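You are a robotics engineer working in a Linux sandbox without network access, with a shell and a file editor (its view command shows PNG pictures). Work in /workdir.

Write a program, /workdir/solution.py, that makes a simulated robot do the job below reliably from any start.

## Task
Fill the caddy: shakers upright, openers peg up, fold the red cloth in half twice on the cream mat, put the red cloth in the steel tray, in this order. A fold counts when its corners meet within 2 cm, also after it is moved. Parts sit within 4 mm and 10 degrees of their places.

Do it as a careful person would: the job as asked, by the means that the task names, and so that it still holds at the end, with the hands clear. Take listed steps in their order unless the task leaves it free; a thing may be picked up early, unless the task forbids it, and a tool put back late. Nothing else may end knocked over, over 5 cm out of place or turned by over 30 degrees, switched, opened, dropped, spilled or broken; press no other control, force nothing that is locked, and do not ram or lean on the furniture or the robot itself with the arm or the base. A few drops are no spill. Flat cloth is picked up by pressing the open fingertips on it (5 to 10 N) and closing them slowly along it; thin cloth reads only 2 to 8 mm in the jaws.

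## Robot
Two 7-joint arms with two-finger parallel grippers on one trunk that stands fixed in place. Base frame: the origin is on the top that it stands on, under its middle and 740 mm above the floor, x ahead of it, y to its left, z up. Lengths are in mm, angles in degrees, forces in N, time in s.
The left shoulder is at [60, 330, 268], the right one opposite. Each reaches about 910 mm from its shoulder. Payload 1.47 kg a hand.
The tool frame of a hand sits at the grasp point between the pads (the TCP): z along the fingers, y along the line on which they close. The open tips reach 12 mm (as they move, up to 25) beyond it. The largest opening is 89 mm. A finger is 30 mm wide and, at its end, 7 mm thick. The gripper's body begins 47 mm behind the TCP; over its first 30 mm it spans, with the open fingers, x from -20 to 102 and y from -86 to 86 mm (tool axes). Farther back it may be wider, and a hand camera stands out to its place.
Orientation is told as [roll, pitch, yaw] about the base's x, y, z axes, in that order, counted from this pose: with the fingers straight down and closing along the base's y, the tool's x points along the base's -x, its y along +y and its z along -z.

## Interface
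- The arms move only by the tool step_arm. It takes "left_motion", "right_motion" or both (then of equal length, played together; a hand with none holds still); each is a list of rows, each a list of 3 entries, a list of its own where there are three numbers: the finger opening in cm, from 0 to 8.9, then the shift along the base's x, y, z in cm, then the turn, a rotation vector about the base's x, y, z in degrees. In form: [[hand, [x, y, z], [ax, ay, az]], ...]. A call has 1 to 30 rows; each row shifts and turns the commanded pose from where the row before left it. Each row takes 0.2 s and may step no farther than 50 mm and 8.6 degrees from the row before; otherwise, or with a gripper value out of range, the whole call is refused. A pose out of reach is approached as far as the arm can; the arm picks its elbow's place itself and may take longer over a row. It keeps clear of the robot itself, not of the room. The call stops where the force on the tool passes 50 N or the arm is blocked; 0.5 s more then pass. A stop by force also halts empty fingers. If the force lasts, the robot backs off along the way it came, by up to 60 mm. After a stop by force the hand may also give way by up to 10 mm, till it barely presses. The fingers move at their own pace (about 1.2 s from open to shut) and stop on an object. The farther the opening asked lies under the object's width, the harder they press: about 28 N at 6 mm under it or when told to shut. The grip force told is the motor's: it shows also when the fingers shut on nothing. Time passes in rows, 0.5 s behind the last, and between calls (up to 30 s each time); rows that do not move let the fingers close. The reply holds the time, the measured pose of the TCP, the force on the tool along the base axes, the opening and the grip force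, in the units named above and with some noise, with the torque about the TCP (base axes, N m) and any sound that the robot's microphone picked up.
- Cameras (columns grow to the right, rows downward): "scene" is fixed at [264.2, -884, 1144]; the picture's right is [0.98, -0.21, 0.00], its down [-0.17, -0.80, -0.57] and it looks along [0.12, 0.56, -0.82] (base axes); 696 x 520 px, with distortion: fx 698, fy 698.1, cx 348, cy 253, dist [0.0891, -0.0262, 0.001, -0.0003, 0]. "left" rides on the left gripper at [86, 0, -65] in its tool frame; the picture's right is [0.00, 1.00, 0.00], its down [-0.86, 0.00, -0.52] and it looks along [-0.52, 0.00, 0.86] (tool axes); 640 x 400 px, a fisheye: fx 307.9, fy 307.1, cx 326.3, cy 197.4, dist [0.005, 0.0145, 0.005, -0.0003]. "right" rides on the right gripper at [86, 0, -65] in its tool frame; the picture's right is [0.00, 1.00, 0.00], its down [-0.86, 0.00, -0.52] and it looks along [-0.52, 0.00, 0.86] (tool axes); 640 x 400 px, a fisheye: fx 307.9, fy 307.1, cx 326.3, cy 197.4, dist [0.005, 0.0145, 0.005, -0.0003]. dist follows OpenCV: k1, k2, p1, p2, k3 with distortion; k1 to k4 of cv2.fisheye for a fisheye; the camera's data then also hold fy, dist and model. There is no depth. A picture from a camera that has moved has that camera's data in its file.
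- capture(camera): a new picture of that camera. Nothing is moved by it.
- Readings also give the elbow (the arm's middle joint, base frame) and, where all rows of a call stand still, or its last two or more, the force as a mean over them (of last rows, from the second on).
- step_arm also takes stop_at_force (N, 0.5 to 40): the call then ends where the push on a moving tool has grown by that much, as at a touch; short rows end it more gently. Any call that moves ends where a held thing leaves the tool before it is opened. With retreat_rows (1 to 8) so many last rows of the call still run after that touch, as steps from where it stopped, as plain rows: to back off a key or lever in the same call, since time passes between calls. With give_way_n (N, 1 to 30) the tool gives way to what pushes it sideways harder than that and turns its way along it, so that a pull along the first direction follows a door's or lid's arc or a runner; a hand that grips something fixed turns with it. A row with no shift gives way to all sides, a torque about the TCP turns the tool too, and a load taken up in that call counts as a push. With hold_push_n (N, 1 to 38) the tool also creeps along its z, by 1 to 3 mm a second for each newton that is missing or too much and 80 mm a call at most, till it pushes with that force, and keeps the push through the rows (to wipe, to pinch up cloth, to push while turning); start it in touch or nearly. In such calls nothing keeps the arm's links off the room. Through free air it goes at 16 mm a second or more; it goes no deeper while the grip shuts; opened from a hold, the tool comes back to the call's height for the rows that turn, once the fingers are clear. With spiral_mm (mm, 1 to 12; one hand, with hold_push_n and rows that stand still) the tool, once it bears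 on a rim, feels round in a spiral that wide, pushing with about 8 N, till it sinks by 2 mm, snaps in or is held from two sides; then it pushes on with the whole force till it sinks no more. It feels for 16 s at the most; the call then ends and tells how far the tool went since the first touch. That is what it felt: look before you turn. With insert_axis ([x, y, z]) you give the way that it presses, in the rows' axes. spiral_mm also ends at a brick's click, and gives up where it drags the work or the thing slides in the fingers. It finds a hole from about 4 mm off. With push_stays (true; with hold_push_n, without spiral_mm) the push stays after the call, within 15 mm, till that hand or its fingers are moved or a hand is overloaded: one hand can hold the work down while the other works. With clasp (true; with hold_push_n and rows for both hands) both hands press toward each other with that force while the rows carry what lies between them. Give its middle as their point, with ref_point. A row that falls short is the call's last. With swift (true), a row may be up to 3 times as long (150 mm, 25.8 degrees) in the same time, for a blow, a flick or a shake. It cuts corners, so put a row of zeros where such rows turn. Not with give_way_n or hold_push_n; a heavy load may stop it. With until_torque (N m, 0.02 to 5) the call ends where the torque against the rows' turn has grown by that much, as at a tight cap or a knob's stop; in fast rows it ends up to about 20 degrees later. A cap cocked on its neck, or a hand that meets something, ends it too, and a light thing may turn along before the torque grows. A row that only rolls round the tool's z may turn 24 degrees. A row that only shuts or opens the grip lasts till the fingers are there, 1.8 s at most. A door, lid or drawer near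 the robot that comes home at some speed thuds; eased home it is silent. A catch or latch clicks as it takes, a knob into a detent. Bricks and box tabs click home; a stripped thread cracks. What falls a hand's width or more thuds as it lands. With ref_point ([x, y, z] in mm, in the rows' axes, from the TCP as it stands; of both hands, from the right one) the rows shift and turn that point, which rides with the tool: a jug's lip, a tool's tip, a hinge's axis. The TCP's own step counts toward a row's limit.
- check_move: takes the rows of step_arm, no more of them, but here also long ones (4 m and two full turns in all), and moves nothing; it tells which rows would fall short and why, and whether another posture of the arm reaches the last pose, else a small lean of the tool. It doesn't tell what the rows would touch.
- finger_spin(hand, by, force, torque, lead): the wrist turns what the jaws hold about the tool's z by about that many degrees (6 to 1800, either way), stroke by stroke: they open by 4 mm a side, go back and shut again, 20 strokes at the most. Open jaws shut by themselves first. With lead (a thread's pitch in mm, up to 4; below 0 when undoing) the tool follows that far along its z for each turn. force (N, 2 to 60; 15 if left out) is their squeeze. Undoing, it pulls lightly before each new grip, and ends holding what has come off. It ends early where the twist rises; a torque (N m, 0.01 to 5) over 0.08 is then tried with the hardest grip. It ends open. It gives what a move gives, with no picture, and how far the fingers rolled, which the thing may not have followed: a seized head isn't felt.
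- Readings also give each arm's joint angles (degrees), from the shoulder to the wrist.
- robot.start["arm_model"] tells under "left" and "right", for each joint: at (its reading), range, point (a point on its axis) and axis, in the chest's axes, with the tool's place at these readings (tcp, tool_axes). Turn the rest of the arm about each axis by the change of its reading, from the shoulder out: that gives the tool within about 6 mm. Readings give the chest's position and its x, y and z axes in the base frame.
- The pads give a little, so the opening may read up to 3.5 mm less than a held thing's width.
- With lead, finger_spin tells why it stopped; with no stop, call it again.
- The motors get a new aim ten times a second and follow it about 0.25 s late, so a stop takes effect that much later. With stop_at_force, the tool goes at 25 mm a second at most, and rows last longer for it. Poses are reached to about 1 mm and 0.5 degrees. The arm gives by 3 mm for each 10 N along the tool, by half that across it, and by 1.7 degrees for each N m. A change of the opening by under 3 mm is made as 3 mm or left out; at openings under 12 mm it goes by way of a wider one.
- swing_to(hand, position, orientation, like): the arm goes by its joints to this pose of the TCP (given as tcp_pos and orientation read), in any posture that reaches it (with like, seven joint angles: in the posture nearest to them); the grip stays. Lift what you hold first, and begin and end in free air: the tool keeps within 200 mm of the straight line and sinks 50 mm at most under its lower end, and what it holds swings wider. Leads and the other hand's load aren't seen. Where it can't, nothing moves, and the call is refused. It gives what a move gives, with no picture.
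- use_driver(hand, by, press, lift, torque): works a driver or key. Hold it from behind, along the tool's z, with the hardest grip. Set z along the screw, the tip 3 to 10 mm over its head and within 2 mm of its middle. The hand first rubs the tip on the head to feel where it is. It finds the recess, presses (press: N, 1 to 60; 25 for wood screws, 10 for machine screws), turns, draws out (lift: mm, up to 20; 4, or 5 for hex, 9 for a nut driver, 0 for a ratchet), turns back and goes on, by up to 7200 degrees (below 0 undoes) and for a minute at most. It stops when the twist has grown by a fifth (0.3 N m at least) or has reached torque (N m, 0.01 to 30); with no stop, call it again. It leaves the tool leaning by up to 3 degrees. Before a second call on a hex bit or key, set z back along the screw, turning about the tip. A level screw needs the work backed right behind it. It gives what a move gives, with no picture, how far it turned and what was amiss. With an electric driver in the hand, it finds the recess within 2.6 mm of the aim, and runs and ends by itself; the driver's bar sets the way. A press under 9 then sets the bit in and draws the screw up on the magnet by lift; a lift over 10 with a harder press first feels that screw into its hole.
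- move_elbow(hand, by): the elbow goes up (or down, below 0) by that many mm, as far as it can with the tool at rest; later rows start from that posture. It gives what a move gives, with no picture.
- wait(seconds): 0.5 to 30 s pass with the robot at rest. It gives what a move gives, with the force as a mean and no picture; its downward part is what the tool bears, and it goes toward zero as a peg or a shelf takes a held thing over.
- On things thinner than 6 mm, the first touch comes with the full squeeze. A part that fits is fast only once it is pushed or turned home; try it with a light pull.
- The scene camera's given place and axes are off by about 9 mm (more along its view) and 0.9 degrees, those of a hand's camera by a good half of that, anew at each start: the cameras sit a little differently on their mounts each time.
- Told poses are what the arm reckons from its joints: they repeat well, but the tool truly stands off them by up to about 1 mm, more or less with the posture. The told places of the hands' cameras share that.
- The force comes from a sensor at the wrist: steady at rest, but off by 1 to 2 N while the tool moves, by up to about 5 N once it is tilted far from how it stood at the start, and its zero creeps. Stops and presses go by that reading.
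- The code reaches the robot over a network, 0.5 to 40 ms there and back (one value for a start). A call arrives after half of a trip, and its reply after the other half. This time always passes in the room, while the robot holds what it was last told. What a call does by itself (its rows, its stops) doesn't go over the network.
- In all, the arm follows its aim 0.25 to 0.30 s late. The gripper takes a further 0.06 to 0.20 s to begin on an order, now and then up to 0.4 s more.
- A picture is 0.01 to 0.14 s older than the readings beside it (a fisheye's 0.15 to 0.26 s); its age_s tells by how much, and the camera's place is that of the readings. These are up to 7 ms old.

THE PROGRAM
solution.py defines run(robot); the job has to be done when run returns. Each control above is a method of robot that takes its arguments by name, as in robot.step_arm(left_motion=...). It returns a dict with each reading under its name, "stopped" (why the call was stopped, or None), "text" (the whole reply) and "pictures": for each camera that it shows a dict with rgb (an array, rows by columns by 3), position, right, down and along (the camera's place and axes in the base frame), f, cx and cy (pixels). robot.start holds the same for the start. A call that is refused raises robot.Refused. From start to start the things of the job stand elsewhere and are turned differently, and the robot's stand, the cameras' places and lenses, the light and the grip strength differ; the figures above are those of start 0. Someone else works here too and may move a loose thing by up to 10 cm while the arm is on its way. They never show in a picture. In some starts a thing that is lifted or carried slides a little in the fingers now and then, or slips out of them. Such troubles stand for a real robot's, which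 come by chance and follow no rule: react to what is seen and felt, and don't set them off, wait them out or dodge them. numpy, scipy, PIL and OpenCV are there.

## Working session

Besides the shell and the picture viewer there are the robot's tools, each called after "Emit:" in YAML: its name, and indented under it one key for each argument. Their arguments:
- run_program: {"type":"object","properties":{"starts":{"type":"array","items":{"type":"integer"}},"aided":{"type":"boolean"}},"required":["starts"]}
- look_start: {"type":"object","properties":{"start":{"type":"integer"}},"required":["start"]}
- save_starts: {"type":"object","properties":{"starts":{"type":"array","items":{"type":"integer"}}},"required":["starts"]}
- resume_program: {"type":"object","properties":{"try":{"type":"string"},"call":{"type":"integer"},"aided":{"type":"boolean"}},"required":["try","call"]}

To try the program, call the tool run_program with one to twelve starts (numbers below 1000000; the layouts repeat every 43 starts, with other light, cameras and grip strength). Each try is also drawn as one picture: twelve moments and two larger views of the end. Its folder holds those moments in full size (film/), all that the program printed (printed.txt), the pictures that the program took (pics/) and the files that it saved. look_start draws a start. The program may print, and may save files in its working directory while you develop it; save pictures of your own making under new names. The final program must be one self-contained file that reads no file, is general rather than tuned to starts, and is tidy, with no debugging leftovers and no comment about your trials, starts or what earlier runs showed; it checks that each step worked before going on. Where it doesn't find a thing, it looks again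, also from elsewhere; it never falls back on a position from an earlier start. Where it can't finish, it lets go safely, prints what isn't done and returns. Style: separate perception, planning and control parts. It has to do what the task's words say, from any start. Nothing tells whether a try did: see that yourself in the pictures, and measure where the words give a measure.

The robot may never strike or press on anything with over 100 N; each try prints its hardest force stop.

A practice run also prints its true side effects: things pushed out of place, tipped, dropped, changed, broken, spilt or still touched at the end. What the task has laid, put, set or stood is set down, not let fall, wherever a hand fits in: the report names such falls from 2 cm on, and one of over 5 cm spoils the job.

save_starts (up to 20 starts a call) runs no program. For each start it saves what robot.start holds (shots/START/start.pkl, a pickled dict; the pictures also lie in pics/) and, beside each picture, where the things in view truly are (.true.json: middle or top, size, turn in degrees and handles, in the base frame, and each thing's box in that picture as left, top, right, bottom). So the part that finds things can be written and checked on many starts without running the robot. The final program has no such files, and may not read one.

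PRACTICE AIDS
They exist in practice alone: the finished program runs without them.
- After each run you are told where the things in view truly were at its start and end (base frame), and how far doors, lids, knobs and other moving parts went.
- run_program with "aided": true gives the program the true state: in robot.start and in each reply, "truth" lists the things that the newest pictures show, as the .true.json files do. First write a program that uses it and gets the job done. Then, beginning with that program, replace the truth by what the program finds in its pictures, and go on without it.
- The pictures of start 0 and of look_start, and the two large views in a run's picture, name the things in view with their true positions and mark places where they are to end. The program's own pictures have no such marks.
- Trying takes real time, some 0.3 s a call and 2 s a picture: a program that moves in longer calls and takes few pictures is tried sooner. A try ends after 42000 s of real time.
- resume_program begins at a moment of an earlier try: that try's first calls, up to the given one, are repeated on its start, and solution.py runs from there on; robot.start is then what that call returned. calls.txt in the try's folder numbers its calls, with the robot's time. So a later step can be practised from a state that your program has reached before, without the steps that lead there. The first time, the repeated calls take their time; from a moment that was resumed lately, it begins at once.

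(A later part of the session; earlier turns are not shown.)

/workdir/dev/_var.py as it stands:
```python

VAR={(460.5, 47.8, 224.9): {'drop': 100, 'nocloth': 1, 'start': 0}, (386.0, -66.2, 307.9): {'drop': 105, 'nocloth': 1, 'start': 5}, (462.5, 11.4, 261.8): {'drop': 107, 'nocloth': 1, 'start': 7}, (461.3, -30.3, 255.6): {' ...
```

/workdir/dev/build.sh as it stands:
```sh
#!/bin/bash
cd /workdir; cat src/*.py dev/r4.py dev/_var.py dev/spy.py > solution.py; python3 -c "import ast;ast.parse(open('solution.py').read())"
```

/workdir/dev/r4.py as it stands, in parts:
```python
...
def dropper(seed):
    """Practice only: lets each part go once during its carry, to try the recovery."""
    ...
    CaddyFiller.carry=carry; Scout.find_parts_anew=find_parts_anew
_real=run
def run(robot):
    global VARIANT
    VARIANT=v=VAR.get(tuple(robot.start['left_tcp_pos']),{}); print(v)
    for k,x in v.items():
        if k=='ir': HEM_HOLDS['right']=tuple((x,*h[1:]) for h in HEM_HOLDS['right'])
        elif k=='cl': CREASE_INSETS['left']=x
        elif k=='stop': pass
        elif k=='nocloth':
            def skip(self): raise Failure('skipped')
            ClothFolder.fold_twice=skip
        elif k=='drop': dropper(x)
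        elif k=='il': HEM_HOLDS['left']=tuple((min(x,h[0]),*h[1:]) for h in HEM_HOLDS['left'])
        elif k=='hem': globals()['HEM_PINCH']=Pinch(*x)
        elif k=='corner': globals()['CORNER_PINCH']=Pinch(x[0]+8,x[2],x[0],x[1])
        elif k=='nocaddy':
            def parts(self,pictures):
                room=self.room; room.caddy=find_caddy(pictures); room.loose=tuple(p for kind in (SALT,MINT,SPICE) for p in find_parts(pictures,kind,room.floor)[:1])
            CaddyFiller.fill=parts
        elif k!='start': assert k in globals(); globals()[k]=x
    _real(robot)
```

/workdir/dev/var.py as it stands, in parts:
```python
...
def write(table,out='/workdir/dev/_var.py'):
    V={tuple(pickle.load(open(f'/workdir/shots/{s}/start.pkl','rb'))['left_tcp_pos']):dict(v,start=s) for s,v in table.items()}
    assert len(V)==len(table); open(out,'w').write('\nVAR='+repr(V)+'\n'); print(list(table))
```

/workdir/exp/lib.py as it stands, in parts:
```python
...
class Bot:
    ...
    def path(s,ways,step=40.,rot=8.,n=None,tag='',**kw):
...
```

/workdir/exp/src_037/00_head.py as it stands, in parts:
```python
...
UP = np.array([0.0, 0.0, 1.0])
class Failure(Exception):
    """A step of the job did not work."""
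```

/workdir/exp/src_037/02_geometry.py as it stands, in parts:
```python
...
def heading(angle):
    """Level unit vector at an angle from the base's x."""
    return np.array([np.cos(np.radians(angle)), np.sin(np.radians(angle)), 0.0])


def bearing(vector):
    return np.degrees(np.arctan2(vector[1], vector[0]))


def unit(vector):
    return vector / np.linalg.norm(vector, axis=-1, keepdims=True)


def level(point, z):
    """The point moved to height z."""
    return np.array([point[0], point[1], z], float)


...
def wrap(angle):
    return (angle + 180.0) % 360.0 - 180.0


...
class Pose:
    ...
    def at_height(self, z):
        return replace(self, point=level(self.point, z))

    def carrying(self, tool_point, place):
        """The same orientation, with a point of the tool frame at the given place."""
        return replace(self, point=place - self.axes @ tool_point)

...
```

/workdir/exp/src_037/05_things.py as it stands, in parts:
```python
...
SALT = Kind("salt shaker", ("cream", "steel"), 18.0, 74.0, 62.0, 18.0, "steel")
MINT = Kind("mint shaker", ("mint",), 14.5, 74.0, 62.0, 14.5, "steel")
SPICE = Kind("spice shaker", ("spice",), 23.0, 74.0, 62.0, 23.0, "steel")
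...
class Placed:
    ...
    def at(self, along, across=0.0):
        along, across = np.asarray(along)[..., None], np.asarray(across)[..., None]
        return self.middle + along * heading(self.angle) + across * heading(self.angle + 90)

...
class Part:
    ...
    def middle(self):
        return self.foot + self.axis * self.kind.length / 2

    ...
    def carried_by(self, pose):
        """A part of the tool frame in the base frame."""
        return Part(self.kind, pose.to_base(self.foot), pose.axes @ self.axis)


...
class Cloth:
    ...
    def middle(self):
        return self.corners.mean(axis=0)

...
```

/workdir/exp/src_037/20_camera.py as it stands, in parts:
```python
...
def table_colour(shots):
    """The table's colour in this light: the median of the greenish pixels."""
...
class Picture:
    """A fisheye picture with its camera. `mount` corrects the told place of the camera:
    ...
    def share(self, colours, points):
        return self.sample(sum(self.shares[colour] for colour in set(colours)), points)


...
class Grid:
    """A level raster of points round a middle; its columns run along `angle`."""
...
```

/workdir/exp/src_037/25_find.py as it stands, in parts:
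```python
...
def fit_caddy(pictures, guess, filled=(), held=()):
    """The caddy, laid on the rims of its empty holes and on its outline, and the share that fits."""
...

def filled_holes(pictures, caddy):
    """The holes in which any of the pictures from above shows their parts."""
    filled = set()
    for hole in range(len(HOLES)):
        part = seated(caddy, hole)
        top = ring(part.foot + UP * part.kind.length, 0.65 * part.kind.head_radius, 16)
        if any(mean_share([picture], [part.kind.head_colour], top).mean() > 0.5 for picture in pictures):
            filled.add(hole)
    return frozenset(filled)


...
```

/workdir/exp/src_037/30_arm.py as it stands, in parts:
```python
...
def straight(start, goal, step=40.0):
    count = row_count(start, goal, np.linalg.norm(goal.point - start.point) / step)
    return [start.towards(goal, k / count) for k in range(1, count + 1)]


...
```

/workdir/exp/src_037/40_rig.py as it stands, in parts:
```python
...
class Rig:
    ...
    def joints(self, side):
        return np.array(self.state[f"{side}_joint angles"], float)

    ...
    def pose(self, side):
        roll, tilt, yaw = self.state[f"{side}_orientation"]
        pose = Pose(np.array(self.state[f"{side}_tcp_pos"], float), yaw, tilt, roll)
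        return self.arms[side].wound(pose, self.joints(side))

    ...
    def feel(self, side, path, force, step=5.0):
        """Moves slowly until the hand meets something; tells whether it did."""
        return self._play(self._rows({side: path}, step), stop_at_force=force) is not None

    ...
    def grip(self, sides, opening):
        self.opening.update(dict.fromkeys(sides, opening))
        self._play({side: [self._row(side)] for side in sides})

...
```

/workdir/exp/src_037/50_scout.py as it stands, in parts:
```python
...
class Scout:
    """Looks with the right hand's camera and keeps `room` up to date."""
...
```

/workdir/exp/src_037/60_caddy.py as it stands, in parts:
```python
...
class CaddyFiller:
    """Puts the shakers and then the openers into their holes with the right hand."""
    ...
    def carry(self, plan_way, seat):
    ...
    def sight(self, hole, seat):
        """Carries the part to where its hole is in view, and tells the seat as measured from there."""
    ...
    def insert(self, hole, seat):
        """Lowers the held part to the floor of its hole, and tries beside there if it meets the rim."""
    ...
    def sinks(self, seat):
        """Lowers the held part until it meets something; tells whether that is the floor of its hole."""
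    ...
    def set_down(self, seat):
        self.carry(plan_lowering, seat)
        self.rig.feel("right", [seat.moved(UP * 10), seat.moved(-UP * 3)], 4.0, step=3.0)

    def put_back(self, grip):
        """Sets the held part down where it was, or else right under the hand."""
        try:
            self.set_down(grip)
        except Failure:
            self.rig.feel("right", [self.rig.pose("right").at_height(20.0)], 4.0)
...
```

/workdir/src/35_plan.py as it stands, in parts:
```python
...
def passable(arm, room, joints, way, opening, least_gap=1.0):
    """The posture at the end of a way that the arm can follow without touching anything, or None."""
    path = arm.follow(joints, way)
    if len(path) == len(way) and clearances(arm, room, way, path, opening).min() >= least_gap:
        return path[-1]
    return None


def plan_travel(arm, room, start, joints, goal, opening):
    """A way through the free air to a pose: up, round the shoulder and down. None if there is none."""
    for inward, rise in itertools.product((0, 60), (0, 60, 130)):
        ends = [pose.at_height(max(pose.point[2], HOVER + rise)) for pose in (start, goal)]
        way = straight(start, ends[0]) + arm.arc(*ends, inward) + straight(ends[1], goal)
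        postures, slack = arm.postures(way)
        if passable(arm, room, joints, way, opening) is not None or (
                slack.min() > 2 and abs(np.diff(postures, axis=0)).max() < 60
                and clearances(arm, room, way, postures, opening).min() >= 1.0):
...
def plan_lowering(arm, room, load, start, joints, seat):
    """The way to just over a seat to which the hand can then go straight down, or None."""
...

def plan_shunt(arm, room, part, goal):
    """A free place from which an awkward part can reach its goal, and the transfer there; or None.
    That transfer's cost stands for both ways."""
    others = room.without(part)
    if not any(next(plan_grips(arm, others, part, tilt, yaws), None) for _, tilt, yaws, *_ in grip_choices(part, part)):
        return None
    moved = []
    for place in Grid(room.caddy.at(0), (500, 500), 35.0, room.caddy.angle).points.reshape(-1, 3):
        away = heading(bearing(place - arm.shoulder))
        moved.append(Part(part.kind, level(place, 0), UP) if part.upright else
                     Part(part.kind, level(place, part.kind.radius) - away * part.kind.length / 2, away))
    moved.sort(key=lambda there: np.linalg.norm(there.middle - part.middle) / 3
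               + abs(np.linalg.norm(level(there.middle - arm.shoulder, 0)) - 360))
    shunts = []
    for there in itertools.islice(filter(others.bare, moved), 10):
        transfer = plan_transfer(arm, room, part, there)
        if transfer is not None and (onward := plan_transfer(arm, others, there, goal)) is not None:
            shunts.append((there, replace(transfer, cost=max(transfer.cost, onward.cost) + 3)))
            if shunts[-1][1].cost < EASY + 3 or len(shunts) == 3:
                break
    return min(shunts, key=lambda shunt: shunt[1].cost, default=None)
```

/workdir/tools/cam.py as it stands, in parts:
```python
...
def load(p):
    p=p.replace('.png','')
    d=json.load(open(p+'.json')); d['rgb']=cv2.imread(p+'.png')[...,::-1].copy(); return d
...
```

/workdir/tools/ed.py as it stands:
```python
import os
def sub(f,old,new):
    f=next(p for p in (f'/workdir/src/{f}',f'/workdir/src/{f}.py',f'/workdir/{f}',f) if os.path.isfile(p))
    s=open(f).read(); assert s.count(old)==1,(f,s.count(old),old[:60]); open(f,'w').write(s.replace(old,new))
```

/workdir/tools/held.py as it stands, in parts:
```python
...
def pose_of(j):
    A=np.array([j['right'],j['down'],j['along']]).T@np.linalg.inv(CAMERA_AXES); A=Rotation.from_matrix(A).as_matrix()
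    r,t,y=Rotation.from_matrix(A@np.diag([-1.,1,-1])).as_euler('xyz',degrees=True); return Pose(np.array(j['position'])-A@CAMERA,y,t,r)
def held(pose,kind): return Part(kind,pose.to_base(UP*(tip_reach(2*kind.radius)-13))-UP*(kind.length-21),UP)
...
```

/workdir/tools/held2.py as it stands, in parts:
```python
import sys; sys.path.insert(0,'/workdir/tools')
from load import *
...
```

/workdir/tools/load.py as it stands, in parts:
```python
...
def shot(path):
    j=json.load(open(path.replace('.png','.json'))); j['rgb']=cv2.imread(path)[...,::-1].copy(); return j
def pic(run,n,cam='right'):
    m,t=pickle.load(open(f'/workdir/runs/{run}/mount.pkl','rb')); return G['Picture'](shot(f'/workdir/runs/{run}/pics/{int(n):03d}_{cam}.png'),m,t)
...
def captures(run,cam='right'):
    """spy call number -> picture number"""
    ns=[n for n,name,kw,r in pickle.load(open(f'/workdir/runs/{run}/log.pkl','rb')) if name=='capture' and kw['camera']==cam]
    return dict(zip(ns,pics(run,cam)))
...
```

```bash
cd /workdir; cat > /tmp/e2.py <<'EOF'
import sys; sys.path.insert(0,'/workdir/tools')
from ed import sub
sub('35_plan','''def plan_shunt(arm, room, part, goal):
''','''def free_places(arm, room, part):
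    """The part at the handiest places on the bare table. A lying one points away from the shoulder there."""
    moved = []
    for place in Grid(room.caddy.at(0), (500, 500), 35.0, room.caddy.angle).points.reshape(-1, 3):
        away = heading(bearing(place - arm.shoulder))
        moved.append(Part(part.kind, level(place, 0), UP) if part.upright else
                     Part(part.kind, level(place, part.kind.radius) - away * part.kind.length / 2, away))
    moved.sort(key=lambda there: np.linalg.norm(there.middle - part.middle) / 3
               + abs(np.linalg.norm(level(there.middle - arm.shoulder, 0)) - 360))
    return itertools.islice(filter(room.bare, moved), 10)


def plan_parking(arm, room, load, start, joints, grip):
    """A pose that sets the load down as it was taken up: on a free place, or else where it was."""
    part = load.carried_by(grip)
    for there in free_places(arm, room, part):
        turn = 0.0 if part.upright else wrap(bearing(there.axis) - bearing(part.axis))
        seat = replace(grip, yaw=grip.yaw + turn).carrying(load.foot, there.foot)
        if plan_lowering(arm, room, load, start, joints, seat) is not None:
            return seat
    return grip


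def plan_shunt(arm, room, part, goal):
''')
sub('35_plan','''        return None
    moved = []
    for place in Grid(room.caddy.at(0), (500, 500), 35.0, room.caddy.angle).points.reshape(-1, 3):
        away = heading(bearing(place - arm.shoulder))
        moved.append(Part(part.kind, level(place, 0), UP) if part.upright else
                     Part(part.kind, level(place, part.kind.radius) - away * part.kind.length / 2, away))
    moved.sort(key=lambda there: np.linalg.norm(there.middle - part.middle) / 3
               + abs(np.linalg.norm(level(there.middle - arm.shoulder, 0)) - 360))
    shunts = []
    for there in itertools.islice(filter(others.bare, moved), 10):
''','''        return None
    shunts = []
    for there in free_places(arm, others, part):
''')
sub('25_find','''def filled_holes(pictures, caddy):
''','''def has_swung(picture, shaker):
    """Whether the lower half of a held shaker is not where it would show if the shaker hung straight."""
    side = shaker.foot + unit(level(picture.position - shaker.foot, 0)) * shaker.kind.radius
    return (picture.share(shaker.kind.colours, side + UP * np.linspace(6, 30, 8)[:, None]) < 0.3).mean() > 0.7


def filled_holes(pictures, caddy):
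''')
sub('60_caddy','''        self.rig.feel("right", [seat.moved(UP * 10), seat.moved(-UP * 3)], 4.0, step=3.0)

    def put_back(self, grip):
        """Sets the held part down where it was, or else right under the hand."""
        try:
            self.set_down(grip)
''','''        if not self.rig.feel("right", [seat.moved(UP * 10), seat.moved(-UP * 3)], 4.0, step=3.0):
            self.rig.feel("right", [seat.moved(-UP * 45)], 4.0, step=2.0)

    def park(self):
        """Sets the held part down on a free place, or else right under the hand."""
        rig = self.rig
        try:
            self.set_down(plan_parking(self.arm, self.room, self.load, rig.pose("right"), rig.joints("right"), self.grip))
''')
EOF
python3 /tmp/e2.py; grep -n "self.grip\|put_back" src/60_caddy.py
```

```text
17:        self.grip = None        # that is being tried
38:                if self.grip is not None:
39:                    self.room.shunned, self.grip = (*self.room.shunned, self.grip), None
54:                self.put_back(transfer.grip)
59:        self.grip = None
86:            self.grip = transfer.grip
215:            self.set_down(plan_parking(self.arm, self.room, self.load, rig.pose("right"), rig.joints("right"), self.grip))
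```

```bash
cd /workdir; cat > /tmp/e3.py <<'EOF'
import sys; sys.path.insert(0,'/workdir/tools')
from ed import sub
sub('60_caddy','''                self.put_back(transfer.grip)
''','''                self.park(transfer.grip)
''')
sub('60_caddy','''    def park(self):
''','''    def park(self, grip):
''')
sub('60_caddy','''rig.joints("right"), self.grip))''','''rig.joints("right"), grip))''')
sub('60_caddy','''            self.rig.feel("right", [self.rig.pose("right").at_height(20.0)], 4.0)
''','''            rig.feel("right", [rig.pose("right").at_height(20.0)], 4.0)
''')
sub('60_caddy','''                self.insert(hole, transfer.seat)
''','''                self.insert(self.sight(hole, transfer.seat, part.upright))
''')
sub('60_caddy','''    def sight(self, hole, seat):
        """Carries the part to where its hole is in view, and tells the seat as measured from there."""
''','''    def sight(self, hole, seat, stood):
        """Carries the part to where its hole is in view, and tells the seat as measured from there.
        A part that `stood` on the table is held so that it shows well, and is checked too."""
''')
sub('60_caddy','''            caddy, share = fit_caddy(pictures, room.caddy, room.filled, held)
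''','''            if stood and has_swung(pictures[0], held[0]):
                raise Failure(f"the {self.load.kind.name} has swung round in the fingers")
            caddy, share = fit_caddy(pictures, room.caddy, room.filled, held)
''')
sub('60_caddy','''    def insert(self, hole, seat):
''','''    def insert(self, seat):
''')
sub('60_caddy','''        seat = self.sight(hole, seat)
        self.carry(plan_lowering, seat)
        if self.sinks(seat):
            print("  inserted", hole, ''','''        self.carry(plan_lowering, seat)
        if self.sinks(seat):
            print("  inserted", ''')
sub('60_caddy','''                print("  inserted", hole, ''','''                print("  inserted", ''')
sub('60_caddy','''print("  rim", hole, along''','''print("  rim", along''')
EOF
python3 /tmp/e3.py; cat > tools/held3.py <<'EOF'
# the swung check on all logged carries of parts that stood
import sys; sys.path.insert(0,'/workdir/tools')
from load import *
from held import pose_of,held
t=table_colour([shot(f'runs/037_start2008/pics/{n:03d}_right.png') for n in (8,13)])
for n,k in ((32,SALT),(76,MINT)):
    p=Picture(shot(f'runs/037_start2008/pics/{n:03d}_right.png'),np.zeros(6),t); print(n,has_swung(p,held(pose_of(p.shot),k)))
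N=0; worst=[]
for r in sorted(glob.glob('runs/0*_start*')):
    run=os.path.basename(r)
    if not (os.path.exists(r+'/log.pkl') and os.path.exists(r+'/mount.pkl')): continue
    try: L=pickle.load(open(r+'/log.pkl','rb')); cap=captures(run)
    except Exception: continue
    w=None; gt=0
    for n,name,kw,res in L:
        if name=='capture' and n in cap and w is not None:
            k=[k for k in (SALT,MINT,SPICE) if -4.5<w[0]-2*k.radius<2.5 and w[1]>15]
            po=pose_of(shot(f'{r}/pics/{cap[n]:03d}_right.png')) if k else None
            if k and abs(po.tilt-gt)<3:
                p=pic(run,cap[n]); h=held(po,k[0]); side=h.foot+unit(level(p.position-h.foot,0))*h.kind.radius
                s=p.share(h.kind.colours,side+UP*np.linspace(6,30,8)[:,None]); N+=1; worst.append((round(float(np.nanmedian(s)),2),int(np.isnan(s).sum()),bool(has_swung(p,h)),run,cap[n],k[0].name,round(po.tilt)))
        elif name!='capture' and res and 'right_width' in res:
            w=(res['right_width'],res['right_finger_force'])
            if w[1]<5: gt=res['right_orientation'][1]
print(N); [print(x) for x in sorted(worst)[:12]]
EOF
time python3 tools/held3.py 2>&1 | tail -20
```

```text
32 False
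76 True
185
(0.01, 0, True, '035_start37', 131, 'spice shaker', 0)
(0.79, 0, False, '034_start23', 34, 'spice shaker', -12)
(0.84, 0, False, '019_start109', 33, 'spice shaker', -12)
(0.91, 0, False, '019_start120', 34, 'spice shaker', 0)
(0.93, 0, False, '019_start95', 33, 'salt shaker', 0)
(0.94, 0, False, '012_start41', 29, 'salt shaker', -32)
(0.94, 0, False, '019_start99', 32, 'salt shaker', 0)
(0.94, 0, False, '029_start47', 34, 'salt shaker', 0)
(0.94, 0, False, '029_start56', 72, 'spice shaker', 0)
(0.94, 0, False, '034_start36', 34, 'salt shaker', 0)
(0.94, 0, False, '035_start24', 64, 'salt shaker', 0)
(0.95, 0, False, '012_start10', 30, 'salt shaker', 0)
real	0m36.512s
user	0m33.392s
sys	0m3.120s
```

View /workdir/runs/035_start37/pics/131_right.png

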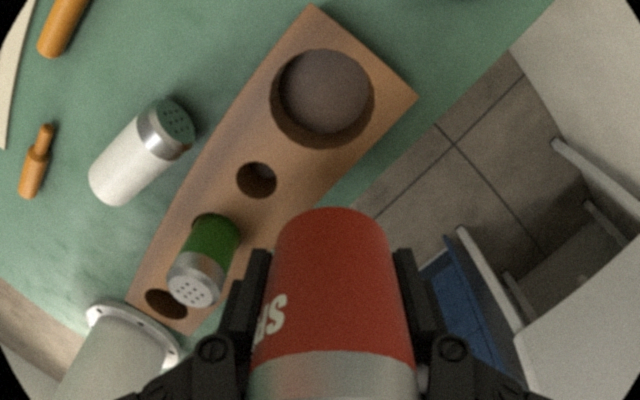

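```bash
cd /workdir; grep -n "DROP\|Looking\|TRUTH\|LOOSE\|inserted\|caddy \[" runs/035_start37/out.txt | cut -c1-330; grep -n -B14 -A14 "^#13[01] capture" runs/035_start37/out.txt | cut -c1-220 | head -50
```

```text
27:DROP salt shaker row 2
33:Looking again, because dropped on purpose.
51:  TRUTH [('stall', [310, -337, 16], 0, 0), ('salt ', [312, -269, 18], 90, 72), ('peg o', [234, -180, 9], 90, -99), ('mint ', [353, -231, 37], 0, 21), ('peg o', [367, -173, 9], 90, -97), ('spice', [445, -250, 37], 0, -160)]
52:  LOOSE [('salt ', [309, -268, 18], -20), ('opene', [233, -181, 10], -8), ('opene', [366, -173, 10], -8), ('mint ', [352, -230, 37], 'up'), ('spice', [444, -250, 37], 'up')] []
65:  caddy [ 309.3 -337.7   32. ] -0.2 share 0.75 shift [-0.3 -0.6  0. ]
68:  inserted 2 [0.4 0.8 0.1]
81:DROP spice shaker row 6
87:Looking again, because dropped on purpose.
105:  TRUTH [('stall', [310, -337, 16], 0, 0), ('salt ', [312, -269, 18], 90, 72), ('peg o', [234, -180, 9], 90, -99), ('mint ', [308, -338, 43], 0, -10), ('peg o', [367, -173, 9], 90, -97), ('spice', [348, -318, 69], 0, -159)]
106:  LOOSE [('salt ', [310, -268, 18], -16), ('opene', [366, -173, 10], -8), ('opene', [233, -181, 10], -8), ('spice', [348, -318, 37], 'up')] [2]
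131:  caddy [ 309.2 -338.6   32. ] 0.9 share 0.77 shift [-1.1 -1.1  0. ]
134:  inserted 4 [-0.   0.  -4.7]
147:Looking again, because the fingers met something on the way to the salt shaker.
169:  TRUTH [('stall', [310, -338, 16], 0, 0), ('salt ', [312, -269, 18], 90, 72), ('peg o', [234, -180, 9], 90, -99), ('mint ', [308, -338, 43], 0, -10), ('peg o', [367, -173, 9], 90, -97), ('spice', [396, -347, 52], 54, -169)]
170:  LOOSE [('salt ', [310, -269, 18], -20), ('opene', [233, -181, 10], -8), ('opene', [366, -173, 10], -8), ('spice', [401, -345, 55], -112)] [2]
183:Looking again, because the spice shaker is not where it was.
205:  TRUTH [('stall', [310, -338, 16], 0, 0), ('salt ', [312, -269, 18], 90, 72), ('peg o', [234, -180, 9], 90, -99), ('mint ', [308, -338, 43], 0, -10), ('peg o', [367, -173, 9], 90, -97), ('spice', [396, -347, 52], 54, -169)]
206:  LOOSE [('salt ', [310, -269, 18], -20), ('opene', [233, -181, 10], -8), ('opene', [366, -173, 10], -8), ('spice', [405, -346, 55], -120)] [2]
222:Looking again, because the spice shaker is not where it was.
240:  TRUTH [('stall', [310, -338, 16], 0, 0), ('salt ', [312, -269, 18], 90, 72), ('peg o', [234, -180, 9], 90, -99), ('mint ', [308, -338, 43], 0, -10), ('peg o', [367, -173, 9], 90, -97), ('spice', [396, -347, 52], 54, -169)]
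241:  LOOSE [('salt ', [310, -269, 18], -20), ('opene', [233, -181, 10], -8), ('opene', [366, -173, 10], -8), ('spice', [406, -342, 55], -108)] [2]
254:Looking again, because the spice shaker is not where it was.
270:  TRUTH [('stall', [310, -338, 16], 0, 0), ('salt ', [312, -269, 18], 90, 72), ('peg o', [234, -180, 9], 90, -99), ('mint ', [308, -338, 43], 0, -10), ('peg o', [367, -173, 9], 90, -97), ('spice', [396, -347, 52], 54, -169)]
271:  LOOSE [('salt ', [306, -268, 18], 160), ('opene', [366, -173, 10], -8), ('opene', [233, -181, 10], -8), ('spice', [403, -345, 55], -116)] [2]
285:Looking again, because the spice shaker is not where it was.
303:  TRUTH [('stall', [310, -338, 16], 0, 0), ('salt ', [312, -269, 18], 90, 72), ('peg o', [234, -180, 9], 90, -99), ('mint ', [308, -338, 43], 0, -10), ('peg o', [367, -173, 9], 90, -97), ('spice', [396, -347, 52], 54, -169)]
304:  LOOSE [('salt ', [310, -269, 18], -20), ('opene', [366, -173, 10], -8), ('opene', [234, -181, 10], -8), ('spice', [406, -342, 55], -108)] [2]
317:Looking again, because the spice shaker is not where it was.
333:  TRUTH [('stall', [310, -338, 16], 0, 0), ('salt ', [312, -269, 18], 90, 72), ('peg o', [234, -180, 9], 90, -99), ('mint ', [308, -338, 43], 0, -10), ('peg o', [367, -173, 9], 90, -97), ('spice', [396, -347, 52], 54, -169)]
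334:  LOOSE [('salt ', [310, -269, 18], -20), ('opene', [366, -173, 10], -8), ('opene', [233, -181, 10], -8), ('spice', [403, -345, 55], -116)] [2]
348:Looking again, because the spice shaker is not where it was.
366:  TRUTH [('stall', [310, -338, 16], 0, 0), ('salt ', [312, -269, 18], 90, 72), ('peg o', [234, -180, 9], 90, -99), ('mint ', [308, -338, 43], 0, -10), ('peg o', [367, -173, 9], 90, -97), ('spice', [396, -347, 52], 54, -169)]
367:  LOOSE [('salt ', [310, -269, 18], -20), ('opene', [366, -173, 10], -8), ('opene', [233, -181, 10], -8), ('spice', [403, -343, 55], -116)] [2]
381:Looking again, because the spice shaker is not where it was.
399:  TRUTH [('stall', [310, -338, 16], 0, 0), ('salt ', [312, -269, 18], 90, 72), ('peg o', [234, -180, 9], 90, -99), ('mint ', [308, -338, 43], 0, -10), ('peg o', [367, -173, 9], 90, -97), ('spice', [396, -347, 52], 54, -169)]
400:  LOOSE [('salt ', [308, -268, 18], -20), ('opene', [233, -181, 10], -8), ('opene', [366, -173, 10], -8), ('spice', [405, -343, 55], -120)] [2]
419:Looking again, because the spice shaker is not where it was.
437:  TRUTH [('stall', [310, -338, 16], 0, 0), ('salt ', [312, -269, 18], 90, 72), ('peg o', [234, -180, 9], 90, -99), ('mint ', [308, -338, 43], 0, -10), ('peg o', [367, -173, 9], 90, -97), ('spice', [396, -347, 52], 54, -169)]
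438:  LOOSE [('salt ', [306, -268, 18], 160), ('opene', [366, -173, 10], -8), ('opene', [233, -181, 10], -8), ('spice', [403, -345, 55], -116)] [2]
452:Looking again, because the spice shaker is not where it was.
470:  TRUTH [('stall', [310, -338, 16], 0, 0), ('salt ', [312, -269, 18], 90, 72), ('peg o', [234, -180, 9], 90, -99), ('mint ', [308, -338, 43], 0, -10), ('peg o', [367, -173, 9], 90, -97), ('spice', [396, -347, 52], 54, -169)]
471:  LOOSE [('salt ', [310, -269, 18], -20), ('opene', [366, -173, 10], -8), ('opene', [233, -181, 10], -8), ('spice', [405, -346, 55], -120)] [2]
490:Looking again, because the spice shaker is not where it was.
508:  TRUTH [('stall', [310, -338, 16], 0, 0), ('salt ', [312, -269, 18], 90, 72), ('peg o', [234, -180, 9], 90, -99), ('mint ', [308, -338, 43], 0, -10), ('peg o', [367, -173, 9], 90, -97), ('spice', [396, -347, 52], 54, -169)]
509:  LOOSE [('salt ', [310, -269, 18], -20), ('opene', [366, -173, 10], -8), ('opene', [233, -181, 10], -8), ('spice', [403, -343, 55], -116)] [2]
523:Looking again, because the spice shaker is not where it was.
```

```bash
cd /workdir; cat > /tmp/e4.py <<'EOF'
import sys; sys.path.insert(0,'/workdir/tools')
from ed import sub
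sub('25_find','def has_swung(picture, shaker):','def hangs_amiss(picture, shaker):')
sub('25_find','"""Whether the lower half of a held shaker is not where it would show if the shaker hung straight."""','"""Whether the lower half of a held shaker does not show where it should."""')
sub('60_caddy','has_swung(','hangs_amiss(')
sub('60_caddy','has swung round in the fingers','has shifted in the fingers')
sub('dev/r4.py','''_real=run
''','''def parker(seed):
    """Practice only: gives some parts up at their first sighting, to try the parking."""
    rng=np.random.default_rng(seed); done=set(); chosen=[int(rng.integers(3)),3+int(rng.integers(2))]; real=CaddyFiller.sight; anew=Scout.find_parts_anew
    def sight(self,hole,seat,stood):
        seat=real(self,hole,seat,stood); key=len(self.room.filled)
        if key in done or key not in chosen: return seat
        done.add(key); raise Failure('parked on purpose')
    def find_parts_anew(self):
        try: anew(self)
        finally:
            T=SPY.known
            print('  TRUTH',[(t['name'][:5],np.round(t['centre']).astype(int).tolist(),round(t['tilt']),round(t['yaw'])) for t in T.values() if 'shaker' in t['name'] or 'opener' in t['name'] or 'caddy' in t['name']])
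            print('  LOOSE',[(p.kind.name[:5],p.middle.round().astype(int).tolist(),'up' if p.upright else round(bearing(p.axis))) for p in self.room.loose],sorted(self.room.filled))
    CaddyFiller.sight=sight; Scout.find_parts_anew=find_parts_anew
_real=run
''')
sub('dev/r4.py','''        elif k=='drop': dropper(x)
''','''        elif k=='drop': dropper(x)
        elif k=='park': parker(x)
''')
EOF
python3 /tmp/e4.py; sed -i 's/has_swung/hangs_amiss/g' tools/held3.py; cat dev/var.py | head -3; awk 'length>120{print FILENAME": "FNR}' src/*.py
```

```text
import pickle,sys
def write(table,out='/workdir/dev/_var.py'):
    V={tuple(pickle.load(open(f'/workdir/shots/{s}/start.pkl','rb'))['left_tcp_pos']):dict(v,start=s) for s,v in table.items()}
src/60_caddy.py: 89
src/60_caddy.py: 157
src/70_cloth.py: 37
```

Emit:
save_starts:
  starts: [2008]

```text
shots/2008: start.pkl, pics/000_scene.true.json, pics/000_right.true.json, pics/000_left.true.json
```

```bash
cd /workdir; python3 -c "
import sys; sys.path.insert(0,'dev'); import var
var.write({2008:dict(nocloth=1,SLIDE=0.0),21:dict(nocloth=1,park=1),6:dict(nocloth=1,park=2),20:dict(nocloth=1,park=3),17:dict(nocloth=1,park=4)})"; bash dev/build.sh; cat dev/_var.py
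```

```text
[2008, 21, 6, 20, 17]

VAR={(463.2, 4.1, 328.8): {'nocloth': 1, 'SLIDE': 0.0, 'start': 2008}, (460.9, -41.1, 252.0): {'nocloth': 1, 'park': 1, 'start': 21}, (391.2, -28.5, 310.3): {'nocloth': 1, 'park': 2, 'start': 6}, (488.6, 74.8, 224.8): {'nocloth': 1, 'park': 3, 'start': 20}, (496.7, 2.0, 305.1): {'nocloth': 1, 'park': 4, 'start': 17}}
```

Emit:
run_program:
  starts: [2008,21,6,20,17]
  aided: true

```text
start 2008: the program ran to its end; ended at 182 s after 91 calls; force stops 0; side effects: none; picture: runs/039_start2008/film.png
truly, at the start (base frame, mm): stall caddy middle [347.0, -318.0, 16.0], turned 1.0 degrees; salt shaker middle [154.0, -177.0, 37.0], turned 41.0 degrees; peg opener middle [273.0, -243.0, 9.0], turned -86.0 degrees; mint shaker middle [180.0, -328.0, 37.0], turned -4.0 degrees; peg opener middle [345.0, -197.0, 9.0], turned -91.0 degrees; spice shaker middle [444.0, -235.0, 37.0], turned -106.0 degrees; red cloth middle [417.0, 32.0, 5.0], its own corners [[223.0, 182.0, 5.0], [219.0, -100.0, 6.0], [602.0, -112.0, 5.0], [606.0, 171.0, 5.0]], 100% lying open; cream mat top [429.0, 30.0, 4.0], turned -90.0 degrees; tray top [629.0, -267.0, 4.0], turned -1.0 degrees; steel tray middle [629.0, -267.0, 10.0], turned -1.0 degrees
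truly, at the end (base frame, mm): stall caddy middle [347.0, -318.0, 16.0], turned 1.0 degrees; salt shaker middle [247.0, -320.0, 43.0], turned -7.0 degrees; peg opener middle [392.0, -318.0, 47.0], turned -157.0 degrees; mint shaker middle [344.0, -317.0, 43.0], turned -5.0 degrees; peg opener middle [298.0, -318.0, 47.0], turned -156.0 degrees; spice shaker middle [446.0, -316.0, 43.0], turned -107.0 degrees; red cloth middle [417.0, 32.0, 5.0], its own corners [[223.0, 182.0, 5.0], [219.0, -100.0, 6.0], [602.0, -112.0, 5.0], [606.0, 171.0, 5.0]], 100% lying open; cream mat top [429.0, 30.0, 4.0], turned -90.0 degrees; tray top [629.0, -267.0, 4.0], turned -1.0 degrees; steel tray middle [629.0, -267.0, 10.0], turned -1.0 degrees
Not done: folding the cloth and putting it in the tray, because skipped.

start 21: the program ran to its end; ended at 375 s after 185 calls; force stops 0; side effects: none; picture: runs/039_start21/film.png
truly, at the start (base frame, mm): stall caddy middle [271.0, -387.0, 16.0], turned 0.0 degrees; salt shaker middle [49.0, -204.0, 37.0], turned -24.0 degrees; peg opener middle [198.0, -228.0, 9.0], turned -88.0 degrees; mint shaker middle [252.0, -312.0, 37.0], turned -89.0 degrees; peg opener middle [349.0, -221.0, 9.0], turned -87.0 degrees; spice shaker middle [335.0, -276.0, 37.0], turned -92.0 degrees; red cloth middle [396.0, -13.0, 5.0], its own corners [[199.0, 133.0, 5.0], [201.0, -150.0, 6.0], [584.0, -153.0, 5.0], [582.0, 130.0, 5.0]], 100% lying open; cream mat top [379.0, -20.0, 4.0], turned -90.0 degrees; tray top [581.0, -305.0, 4.0], turned 6.0 degrees; steel tray middle [581.0, -305.0, 10.0], turned 6.0 degrees
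truly, at the end (base frame, mm): stall caddy middle [271.0, -387.0, 16.0], turned 0.0 degrees; salt shaker middle [170.0, -386.0, 43.0], turned -113.0 degrees; peg opener middle [315.0, -386.0, 47.0], turned 22.0 degrees; mint shaker middle [268.0, -386.0, 43.0], turned -92.0 degrees; peg opener middle [222.0, -387.0, 47.0], turned -157.0 degrees; spice shaker middle [370.0, -385.0, 43.0], turned -111.0 degrees; red cloth middle [396.0, -13.0, 5.0], its own corners [[199.0, 133.0, 5.0], [201.0, -150.0, 6.0], [584.0, -153.0, 5.0], [582.0, 130.0, 5.0]], 100% lying open; cream mat top [379.0, -20.0, 4.0], turned -90.0 degrees; tray top [581.0, -305.0, 4.0], turned 6.0 degrees; steel tray middle [581.0, -305.0, 10.0], turned 6.0 degrees
Looking again, because parked on purpose.
Looking again, because the opener has moved.
Looking again, because parked on purpose.
Not done: folding the cloth and putting it in the tray, because skipped.

start 6: the program ran to its end; ended at 357 s after 176 calls; force stops 0; side effects: none; picture: runs/039_start6/film.png
truly, at the start (base frame, mm): stall caddy middle [262.0, -405.0, 16.0], turned 177.0 degrees; salt shaker middle [196.0, -304.0, 37.0], turned 40.0 degrees; peg opener middle [279.0, -235.0, 9.0], turned -71.0 degrees; mint shaker middle [290.0, -309.0, 37.0], turned 117.0 degrees; peg opener middle [448.0, -225.0, 9.0], turned -94.0 degrees; spice shaker middle [448.0, -294.0, 37.0], turned -125.0 degrees; red cloth middle [410.0, -15.0, 5.0], its own corners [[213.0, 131.0, 5.0], [215.0, -151.0, 6.0], [598.0, -155.0, 5.0], [596.0, 128.0, 5.0]], 100% lying open; cream mat top [429.0, -20.0, 4.0], turned -90.0 degrees; tray top [642.0, -319.0, 4.0], turned 0.0 degrees; steel tray middle [642.0, -319.0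, 10.0], turned 0.0 degrees
truly, at the end (base frame, mm): stall caddy middle [262.0, -405.0, 16.0], turned 177.0 degrees; salt shaker middle [361.0, -411.0, 43.0], turned 40.0 degrees; peg opener middle [218.0, -404.0, 47.0], turned 19.0 degrees; mint shaker middle [265.0, -406.0, 43.0], turned 105.0 degrees; peg opener middle [312.0, -410.0, 47.0], turned 20.0 degrees; spice shaker middle [164.0, -401.0, 43.0], turned -169.0 degrees; red cloth middle [410.0, -15.0, 5.0], its own corners [[213.0, 131.0, 5.0], [215.0, -151.0, 6.0], [598.0, -155.0, 5.0], [596.0, 128.0, 5.0]], 100% lying open; cream mat top [429.0, -20.0, 4.0], turned -90.0 degrees; tray top [642.0, -319.0, 4.0], turned 0.0 degrees
Looking again, because the spice shaker has moved.
Looking again, because parked on purpose.
Looking again, because parked on purpose.
Not done: folding the cloth and putting it in the tray, because skipped.

start 20: the program ran to its end; ended at 326 s after 165 calls; force stops 0; side effects: none; picture: runs/039_start20/film.png
truly, at the start (base frame, mm): stall caddy middle [558.0, -348.0, 16.0], turned 47.0 degrees; salt shaker middle [270.0, -331.0, 37.0], turned -89.0 degrees; peg opener middle [500.0, -265.0, 9.0], turned -78.0 degrees; mint shaker middle [406.0, -349.0, 37.0], turned 142.0 degrees; peg opener middle [465.0, -201.0, 9.0], turned -41.0 degrees; spice shaker middle [361.0, -430.0, 37.0], turned -103.0 degrees; red cloth middle [357.0, -35.0, 5.0], its own corners [[113.0, -60.0, 5.0], [304.0, -267.0, 6.0], [589.0, -12.0, 5.0], [398.0, 196.0, 5.0]], 100% lying open; cream mat top [353.0, -29.0, 4.0], turned -45.0 degrees; tray top [712.0, -100.0, 4.0], turned 44.0 degrees; steel tray middle [712.0, -100.0, 10.0], turned 44.0 degrees
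truly, at the end (base frame, mm): stall caddy middle [558.0, -347.0, 16.0], turned 47.0 degrees; salt shaker middle [489.0, -420.0, 43.0], turned -91.0 degrees; peg opener middle [590.0, -316.0, 47.0], turned -111.0 degrees; mint shaker middle [555.0, -349.0, 43.0], turned 139.0 degrees; peg opener middle [524.0, -383.0, 47.0], turned 60.0 degrees; spice shaker middle [624.0, -275.0, 43.0], turned -95.0 degrees; red cloth middle [357.0, -35.0, 5.0], its own corners [[113.0, -60.0, 5.0], [304.0, -267.0, 6.0], [589.0, -12.0, 5.0], [398.0, 196.0, 5.0]], 100% lying open; cream mat top [353.0, -29.0, 4.0], turned -45.0 degrees; tray top [712.0, -100.0, 4.0], turned 44.0 degrees; steel tray middle [712.0, -100.0, 10.0], turned 44.0 degrees
Looking again, because parked on purpose.
Looking again, because parked on purpose.
Not done: folding the cloth and putting it in the tray, because skipped.

start 17: the program ran to its end; ended at 466 s after 237 calls; force stops 0; side effects: none; picture: runs/039_start17/film.png
truly, at the start (base frame, mm): stall caddy middle [288.0, -388.0, 16.0], turned 5.0 degrees; salt shaker middle [161.0, -244.0, 37.0], turned 85.0 degrees; peg opener middle [275.0, -261.0, 9.0], turned -112.0 degrees; mint shaker middle [415.0, -271.0, 37.0], turned 121.0 degrees; peg opener middle [387.0, -217.0, 9.0], turned -89.0 degrees; spice shaker middle [125.0, -159.0, 37.0], turned -82.0 degrees; red cloth middle [447.0, -14.0, 5.0], its own corners [[255.0, 138.0, 5.0], [248.0, -144.0, 6.0], [631.0, -159.0, 5.0], [638.0, 123.0, 5.0]], 100% lying open; cream mat top [429.0, -20.0, 4.0], turned -90.0 degrees; tray top [626.0, -323.0, 4.0], turned 1.0 degrees; steel tray middle [626.0, -323.0, 10.0], turned 1.0 degrees
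truly, at the end (base frame, mm): stall caddy middle [288.0, -388.0, 16.0], turned 5.0 degrees; salt shaker middle [188.0, -398.0, 43.0], turned 31.0 degrees; peg opener middle [237.0, -394.0, 47.0], turned 28.0 degrees; mint shaker middle [285.0, -390.0, 43.0], turned 95.0 degrees; peg opener middle [331.0, -386.0, 47.0], turned 162.0 degrees; spice shaker middle [386.0, -382.0, 43.0], turned -86.0 degrees; red cloth middle [447.0, -14.0, 5.0], its own corners [[255.0, 138.0, 5.0], [248.0, -144.0, 6.0], [631.0, -159.0, 5.0], [638.0, 123.0, 5.0]], 100% lying open; cream mat top [429.0, -20.0, 4.0], turned -90.0 degrees; tray top [626.0, -323.0, 4.0], turned 1.0 degrees; steel tray middle [626.0, -323.0, 10.0], turned 1.0 degrees
Looking again, because parked on purpose.
Looking again, because a move was stopped: stopped in row 5 (right hand): the held thing left the tool; the commanded pose is now the measured one.
Looking again, because a move was stopped: stopped in row 5 (right hand): the held thing left the tool; the commanded pose is now the measured one.
Looking again, because there is no clear way for the opener.
Looking again, because parked on purpose.
Not done: folding the cloth and putting it in the tray, bec
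```

```bash
cd /workdir; for s in 21 6 20 17; do echo == $s; grep -B7 -A0 "parked on purpose" runs/039_start$s/out.txt | grep "stop_at_force" | cut -c1-260; grep "TRUTH" runs/039_start$s/out.txt | cut -c1-300; done; grep -n -B22 -A3 "no clear way" runs/039_start17/out.txt | cut -c1-250
```

```text
== 21
#45 [102.9] step_arm15 {'stop_at_force': 4.0} r p[414.9, -315.0, 62.3] o[-0.1, -32.2, 170.0] F[-0.3, 0.0, 0.5] w28.4 g27.2 j[-1, 19, 0, 122, 5, 71, 6] (17s) STOP stopped in row 15 (right hand): the force on the tool changed by as much as
#146 [303.9] step_arm15 {'stop_at_force': 4.0} r p[386.7, -206.6, 31.3] o[0.3, -30.0, -159.6] F[-0.2, -0.3, 0.5] w18.1 g23.5 j[53, 24, -33, 125, 13, 65, -11] (15s) STOP stopped in row 15 (right hand): the force on the tool changed by as much as
  TRUTH [('stall', [271, -387, 16], 0, 0), ('salt ', [170, -386, 43], 0, -113), ('peg o', [198, -228, 9], 90, -88), ('mint ', [409, -313, 37], 0, -89), ('peg o', [349, -221, 9], 90, -87), ('spice', [335, -276, 37], 0, -92)]
  TRUTH [('stall', [271, -387, 16], 0, 0), ('salt ', [170, -386, 43], 0, -113), ('peg o', [198, -228, 9], 90, -88), ('mint ', [268, -386, 43], 0, -92), ('peg o', [276, -271, 9], 90, -86), ('spice', [370, -385, 43], 0, -111)]
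  TRUTH [('stall', [271, -387, 16], 0, 0), ('salt ', [170, -386, 43], 0, -113), ('peg o', [375, -211, 9], 90, -69), ('mint ', [268, -386, 43], 0, -92), ('peg o', [222, -387, 47], 0, -157), ('spice', [370, -385, 43], 0, -111)]
== 6
#77 [163.9] step_arm15 {'stop_at_force': 4.0} r p[415.4, -272.5, 62.5] o[-0.2, -31.8, -169.9] F[0.6, 0.6, 1.1] w35.6 g17.1 j[7, 20, 3, 121, -1, 72, 0] (18s) STOP stopped in row 15 (right hand): the force on the tool changed by as much as
#124 [259.3] step_arm15 {'stop_at_force': 4.0} r p[423.4, -272.0, 30.8] o[0.0, -29.8, -170.9] F[0.5, 0.0, 0.8] w17.9 g16.6 j[-8, 24, 18, 121, -7, 66, 6] (16s) STOP stopped in row 15 (right hand): the force on the tool changed by as much as
  TRUTH [('stall', [262, -405, 16], 0, 177), ('salt ', [196, -304, 37], 0, 40), ('peg o', [279, -235, 9], 90, -71), ('mint ', [290, -309, 37], 0, 117), ('peg o', [448, -225, 9], 90, -94), ('spice', [376, -260, 37], 0, -126)]
  TRUTH [('stall', [262, -405, 16], 0, 177), ('salt ', [410, -274, 37], 0, 42), ('peg o', [279, -235, 9], 90, -71), ('mint ', [265, -406, 43], 0, 105), ('peg o', [448, -225, 9], 90, -94), ('spice', [164, -401, 43], 0, -169)]
  TRUTH [('stall', [262, -405, 16], 0, 177), ('salt ', [361, -411, 43], 0, 40), ('peg o', [412, -274, 9], 90, -81), ('mint ', [265, -406, 43], 0, 105), ('peg o', [448, -225, 9], 90, -94), ('spice', [164, -401, 43], 0, -169)]
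== 20
#57 [127.2] step_arm15 {'stop_at_force': 4.0} r p[412.4, -350.0, 61.5] o[-0.1, 0.2, 170.1] F[-0.2, -0.6, 0.8] w46.0 g22.4 j[0, -3, -3, 153, 0, 30, 7] (17s) STOP stopped in row 15 (right hand): the force on the tool changed by as much as
#102 [212.0] step_arm15 {'stop_at_force': 4.0} r p[490.0, -223.1, 30.8] o[-0.1, -25.0, -166.0] F[0.2, 0.0, 0.9] w17.9 g17.9 j[22, 31, -9, 108, 5, 66, -4] (16s) STOP stopped in row 15 (right hand): the force on the tool changed by as much as
  TRUTH [('stall', [558, -348, 16], 0, 47), ('salt ', [489, -420, 43], 0, -91), ('peg o', [500, -265, 9], 90, -78), ('mint ', [555, -349, 43], 0, 139), ('peg o', [465, -201, 9], 90, -41), ('spice', [411, -350, 37], 0, -103)]
  TRUTH [('stall', [558, -348, 16], 0, 47), ('salt ', [489, -420, 43], 0, -91), ('peg o', [500, -265, 9], 90, -78), ('mint ', [555, -349, 43], 0, 139), ('peg o', [479, -226, 9], 90, -76), ('spice', [624, -275, 43], 0, -95)]
== 17
#58 [127.0] step_arm15 {'stop_at_force': 4.0} r p[421.8, -268.5, 61.1] o[0.0, -32.0, -110.2] F[0.0, 0.0, 0.6] w45.6 g27.7 j[40, 14, -18, 132, -22, 59, -33] (16s) STOP stopped in row 15 (right hand): the force on the tool changed by as much as
#201 [402.0] step_arm15 {'stop_at_force': 4.0} r p[428.9, -271.8, 30.8] o[0.3, -25.2, -171.1] F[-0.3, 0.4, 0.5] w18.1 g27.0 j[15, 20, -6, 125, 2, 60, -2] (9s) STOP stopped in row 15 (right hand): the force on the tool changed by as much as
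  TRUTH [('stall', [288, -388, 16], 0, 5), ('salt ', [188, -398, 43], 0, 31), ('peg o', [275, -261, 9], 90, -112), ('mint ', [285, -390, 43], 0, 95), ('peg o', [387, -217, 9], 90, -89), ('spice', [420, -272, 37], 0, -82)]
  TRUTH [('stall', [288, -388, 16], 0, 5), ('salt ', [188, -398, 43], 0, 31), ('peg o', [275, -261, 9], 90, -112), ('mint ', [285, -390, 43], 0, 95), ('peg o', [371, -241, 9], 90, 84), ('spice', [386, -382, 43], 0, -86)]
  TRUTH [('stall', [288, -388, 16], 0, 5), ('salt ', [188, -398, 43], 0, 31), ('peg o', [275, -261, 9], 90, -112), ('mint ', [285, -390, 43], 0, 95), ('peg o', [357, -240, 9], 90, 82), ('spice', [386, -382, 43], 0, -86)]
  TRUTH [('stall', [288, -388, 16], 0, 5), ('salt ', [188, -398, 43], 0, 31), ('peg o', [422, -309, 9], 90, -86), ('mint ', [285, -390, 43], 0, 95), ('peg o', [357, -240, 9], 90, 82), ('spice', [386, -382, 43], 0, -86)]
  TRUTH [('stall', [288, -388, 16], 0, 5), ('salt ', [188, -398, 43], 0, 31), ('peg o', [237, -394, 47], 0, 28), ('mint ', [285, -390, 43], 0, 95), ('peg o', [418, -275, 9], 90, 99), ('spice', [386, -382, 43], 0, -86)]
174-#145 [281.0] swing_to {'hand': 'right', 'position': [291.1, -429.1, 221.4], 'like': [-19.43, -27.25, -20.97, 143.63, 13.9, 83.53, -135.32], 'orientation': [0.2, 31.4, -85.3]} r p[291.2, -428.6, 221.4] o[0.0, 31.3, -85.6] F[0.2, -0.2, -0.1] w28.9 
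175-#146 [282.2] swing_to {'hand': 'right', 'position': [291.1, -429.1, 221.4], 'like': [-42.69, -25.27, 0.0, 142.95, 20.45, 86.42, -143.08], 'orientation': [0.2, 31.4, -85.3]} r p[291.4, -429.2, 221.3] o[0.0, 31.3, -85.5] F[0.1, -0.1, -0.1] w28.9 g0
176-#147 capture right
177-  check 0.63 [0, 2, 4] 1
178-  TRUTH [('stall', [288, -388, 16], 0, 5), ('salt ', [188, -398, 43], 0, 31), ('peg o', [275, -261, 9], 90, -112), ('mint ', [285, -390, 43], 0, 95), ('peg o', [357, -240, 9], 90, 82), ('spice', [386, -382, 43], 0, -86)]
179-  LOOSE [('opene', [356, -242, 10], -8), ('opene', [275, -263, 10], -20)] [0, 2, 4]
180-#148 [296.3] step_arm19  r p[282.7, -266.1, 165.1] o[0.0, -19.9, 160.4] F[-0.1, -0.1, -0.3] w28.9 g0.0 j[-47, -44, 48, 151, 33, 86, -3] (31s)
181-#149 [297.7] swing_to {'hand': 'right', 'position': [282.7, -266.1, 165.1], 'like': [-18.45, -31.31, 24.2, 152.37, 19.54, 76.9, 12.24], 'orientation': [0.0, -19.9, 160.4]} r p[283.0, -266.0, 164.4] o[-0.1, -19.9, 160.4] F[0.0, 0.3, -0.2] w28.9 g0
182-#150 [298.9] swing_to {'hand': 'right', 'position': [282.7, -266.1, 165.1], 'like': [7.27, -28.5, 0.0, 152.92, 9.4, 73.72, 23.19], 'orientation': [0.0, -19.9, 160.4]} r p[283.3, -266.3, 165.4] o[-0.1, -19.8, 160.5] F[-0.2, 0.2, -0.2] w28.9 g0.2 j
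183-#151 capture right
184-  seen opener [ 236.3 -249.    10. ] (array([ 236.6, -246.6,   10. ]), -2.0)
185-#152 [300.6] step_arm5  r p[282.3, -265.1, 54.5] o[0.0, -20.4, 157.9] F[0.1, 0.2, -0.1] w28.9 g0.1 j[7, -12, 1, 161, 14, 49, 20] (4s)
186-#153 capture right
187-  again 0.97 [-1.9  0.7  0. ]
188-#154 [302.5] step_arm6 {'stop_at_force': 9.0} r p[282.7, -265.3, 30.9] o[-0.1, -19.9, 157.9] F[0.1, 0.3, -0.3] w28.9 g0.0 j[8, -7, 1, 162, 15, 43, 18] (5s)
189-#155 [304.3] step_arm1  r p[282.7, -265.2, 30.9] o[0.4, -19.8, 157.8] F[-0.2, 0.0, -0.1] w18.1 g28.0 j[8, -7, 1, 162, 15, 43, 19] (5s)
190-#156 [307.8] step_arm13  r p[430.7, -307.5, 68.6] o[-0.2, -20.0, -176.5] F[-0.2, 0.2, -0.3] w18.1 g27.8 j[4, 11, -1, 130, 0, 59, 0] (11s)
191-#157 [311.5] step_arm15 {'stop_at_force': 4.0} r p[430.1, -307.4, 31.0] o[-0.2, -20.0, -176.5] F[-0.3, 0.3, 0.4] w18.1 g28.1 j[4, 16, -1, 131, 0, 53, 0] (13s) STOP stopped in row 15 (right hand): the force on the tool changed by as much as
192-#158 [312.2] step_arm1  r p[429.8, -307.4, 31.9] o[-0.2, -20.0, -176.5] F[0.0, 0.5, -0.1] w18.1 g27.9 j[4, 16, -1, 131, 0, 53, 0] (3s)
193-#159 [313.3] step_arm1  r p[430.9, -307.4, 31.9] o[-0.2, -20.0, -176.0] F[-0.2, 0.4, -0.2] w29.3 g0.0 j[4, 16, -1, 131, 0, 53, -1] (4s)
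194-#160 [314.1] step_arm1  r p[437.6, -306.8, 55.9] o[-0.1, -20.0, -176.6] F[-0.4, 0.2, -0.4] w29.3 g0.1 j[4, 14, -1, 129, 0, 57, 0] (2s)
195-#161 [315.4] step_arm4  r p[437.6, -306.9, 164.6] o[-0.1, -19.9, -176.5] F[-0.1, 0.4, -0.5] w29.3 g0.0 j[4, 3, -1, 123, 0, 74, 0] (4s)
196:Looking again, because there is no clear way for the opener.
197-#162 [318.1] step_arm10  r p[382.8, -274.7, 213.6] o[-0.3, 15.8, 149.9] F[-0.1, 0.5, -0.1] w29.3 g0.0 j[3, -38, 12, 156, -4, 50, 46] (7s)
198-#163 [319.0] swing_to {'hand': 'right', 'position': [382.8, -274.7, 213.6], 'like': [16.34, -37.14, 0.0, 155.46, -14.78, 51.43, 54.55], 'orientation': [-0.3, 15.8, 149.9]} r p[382.6, -274.4, 214.2] o[-0.3, 15.8, 149.9] F[-0.1, 0.3, -0.4] w29.3 g0
199-#164 capture right
```

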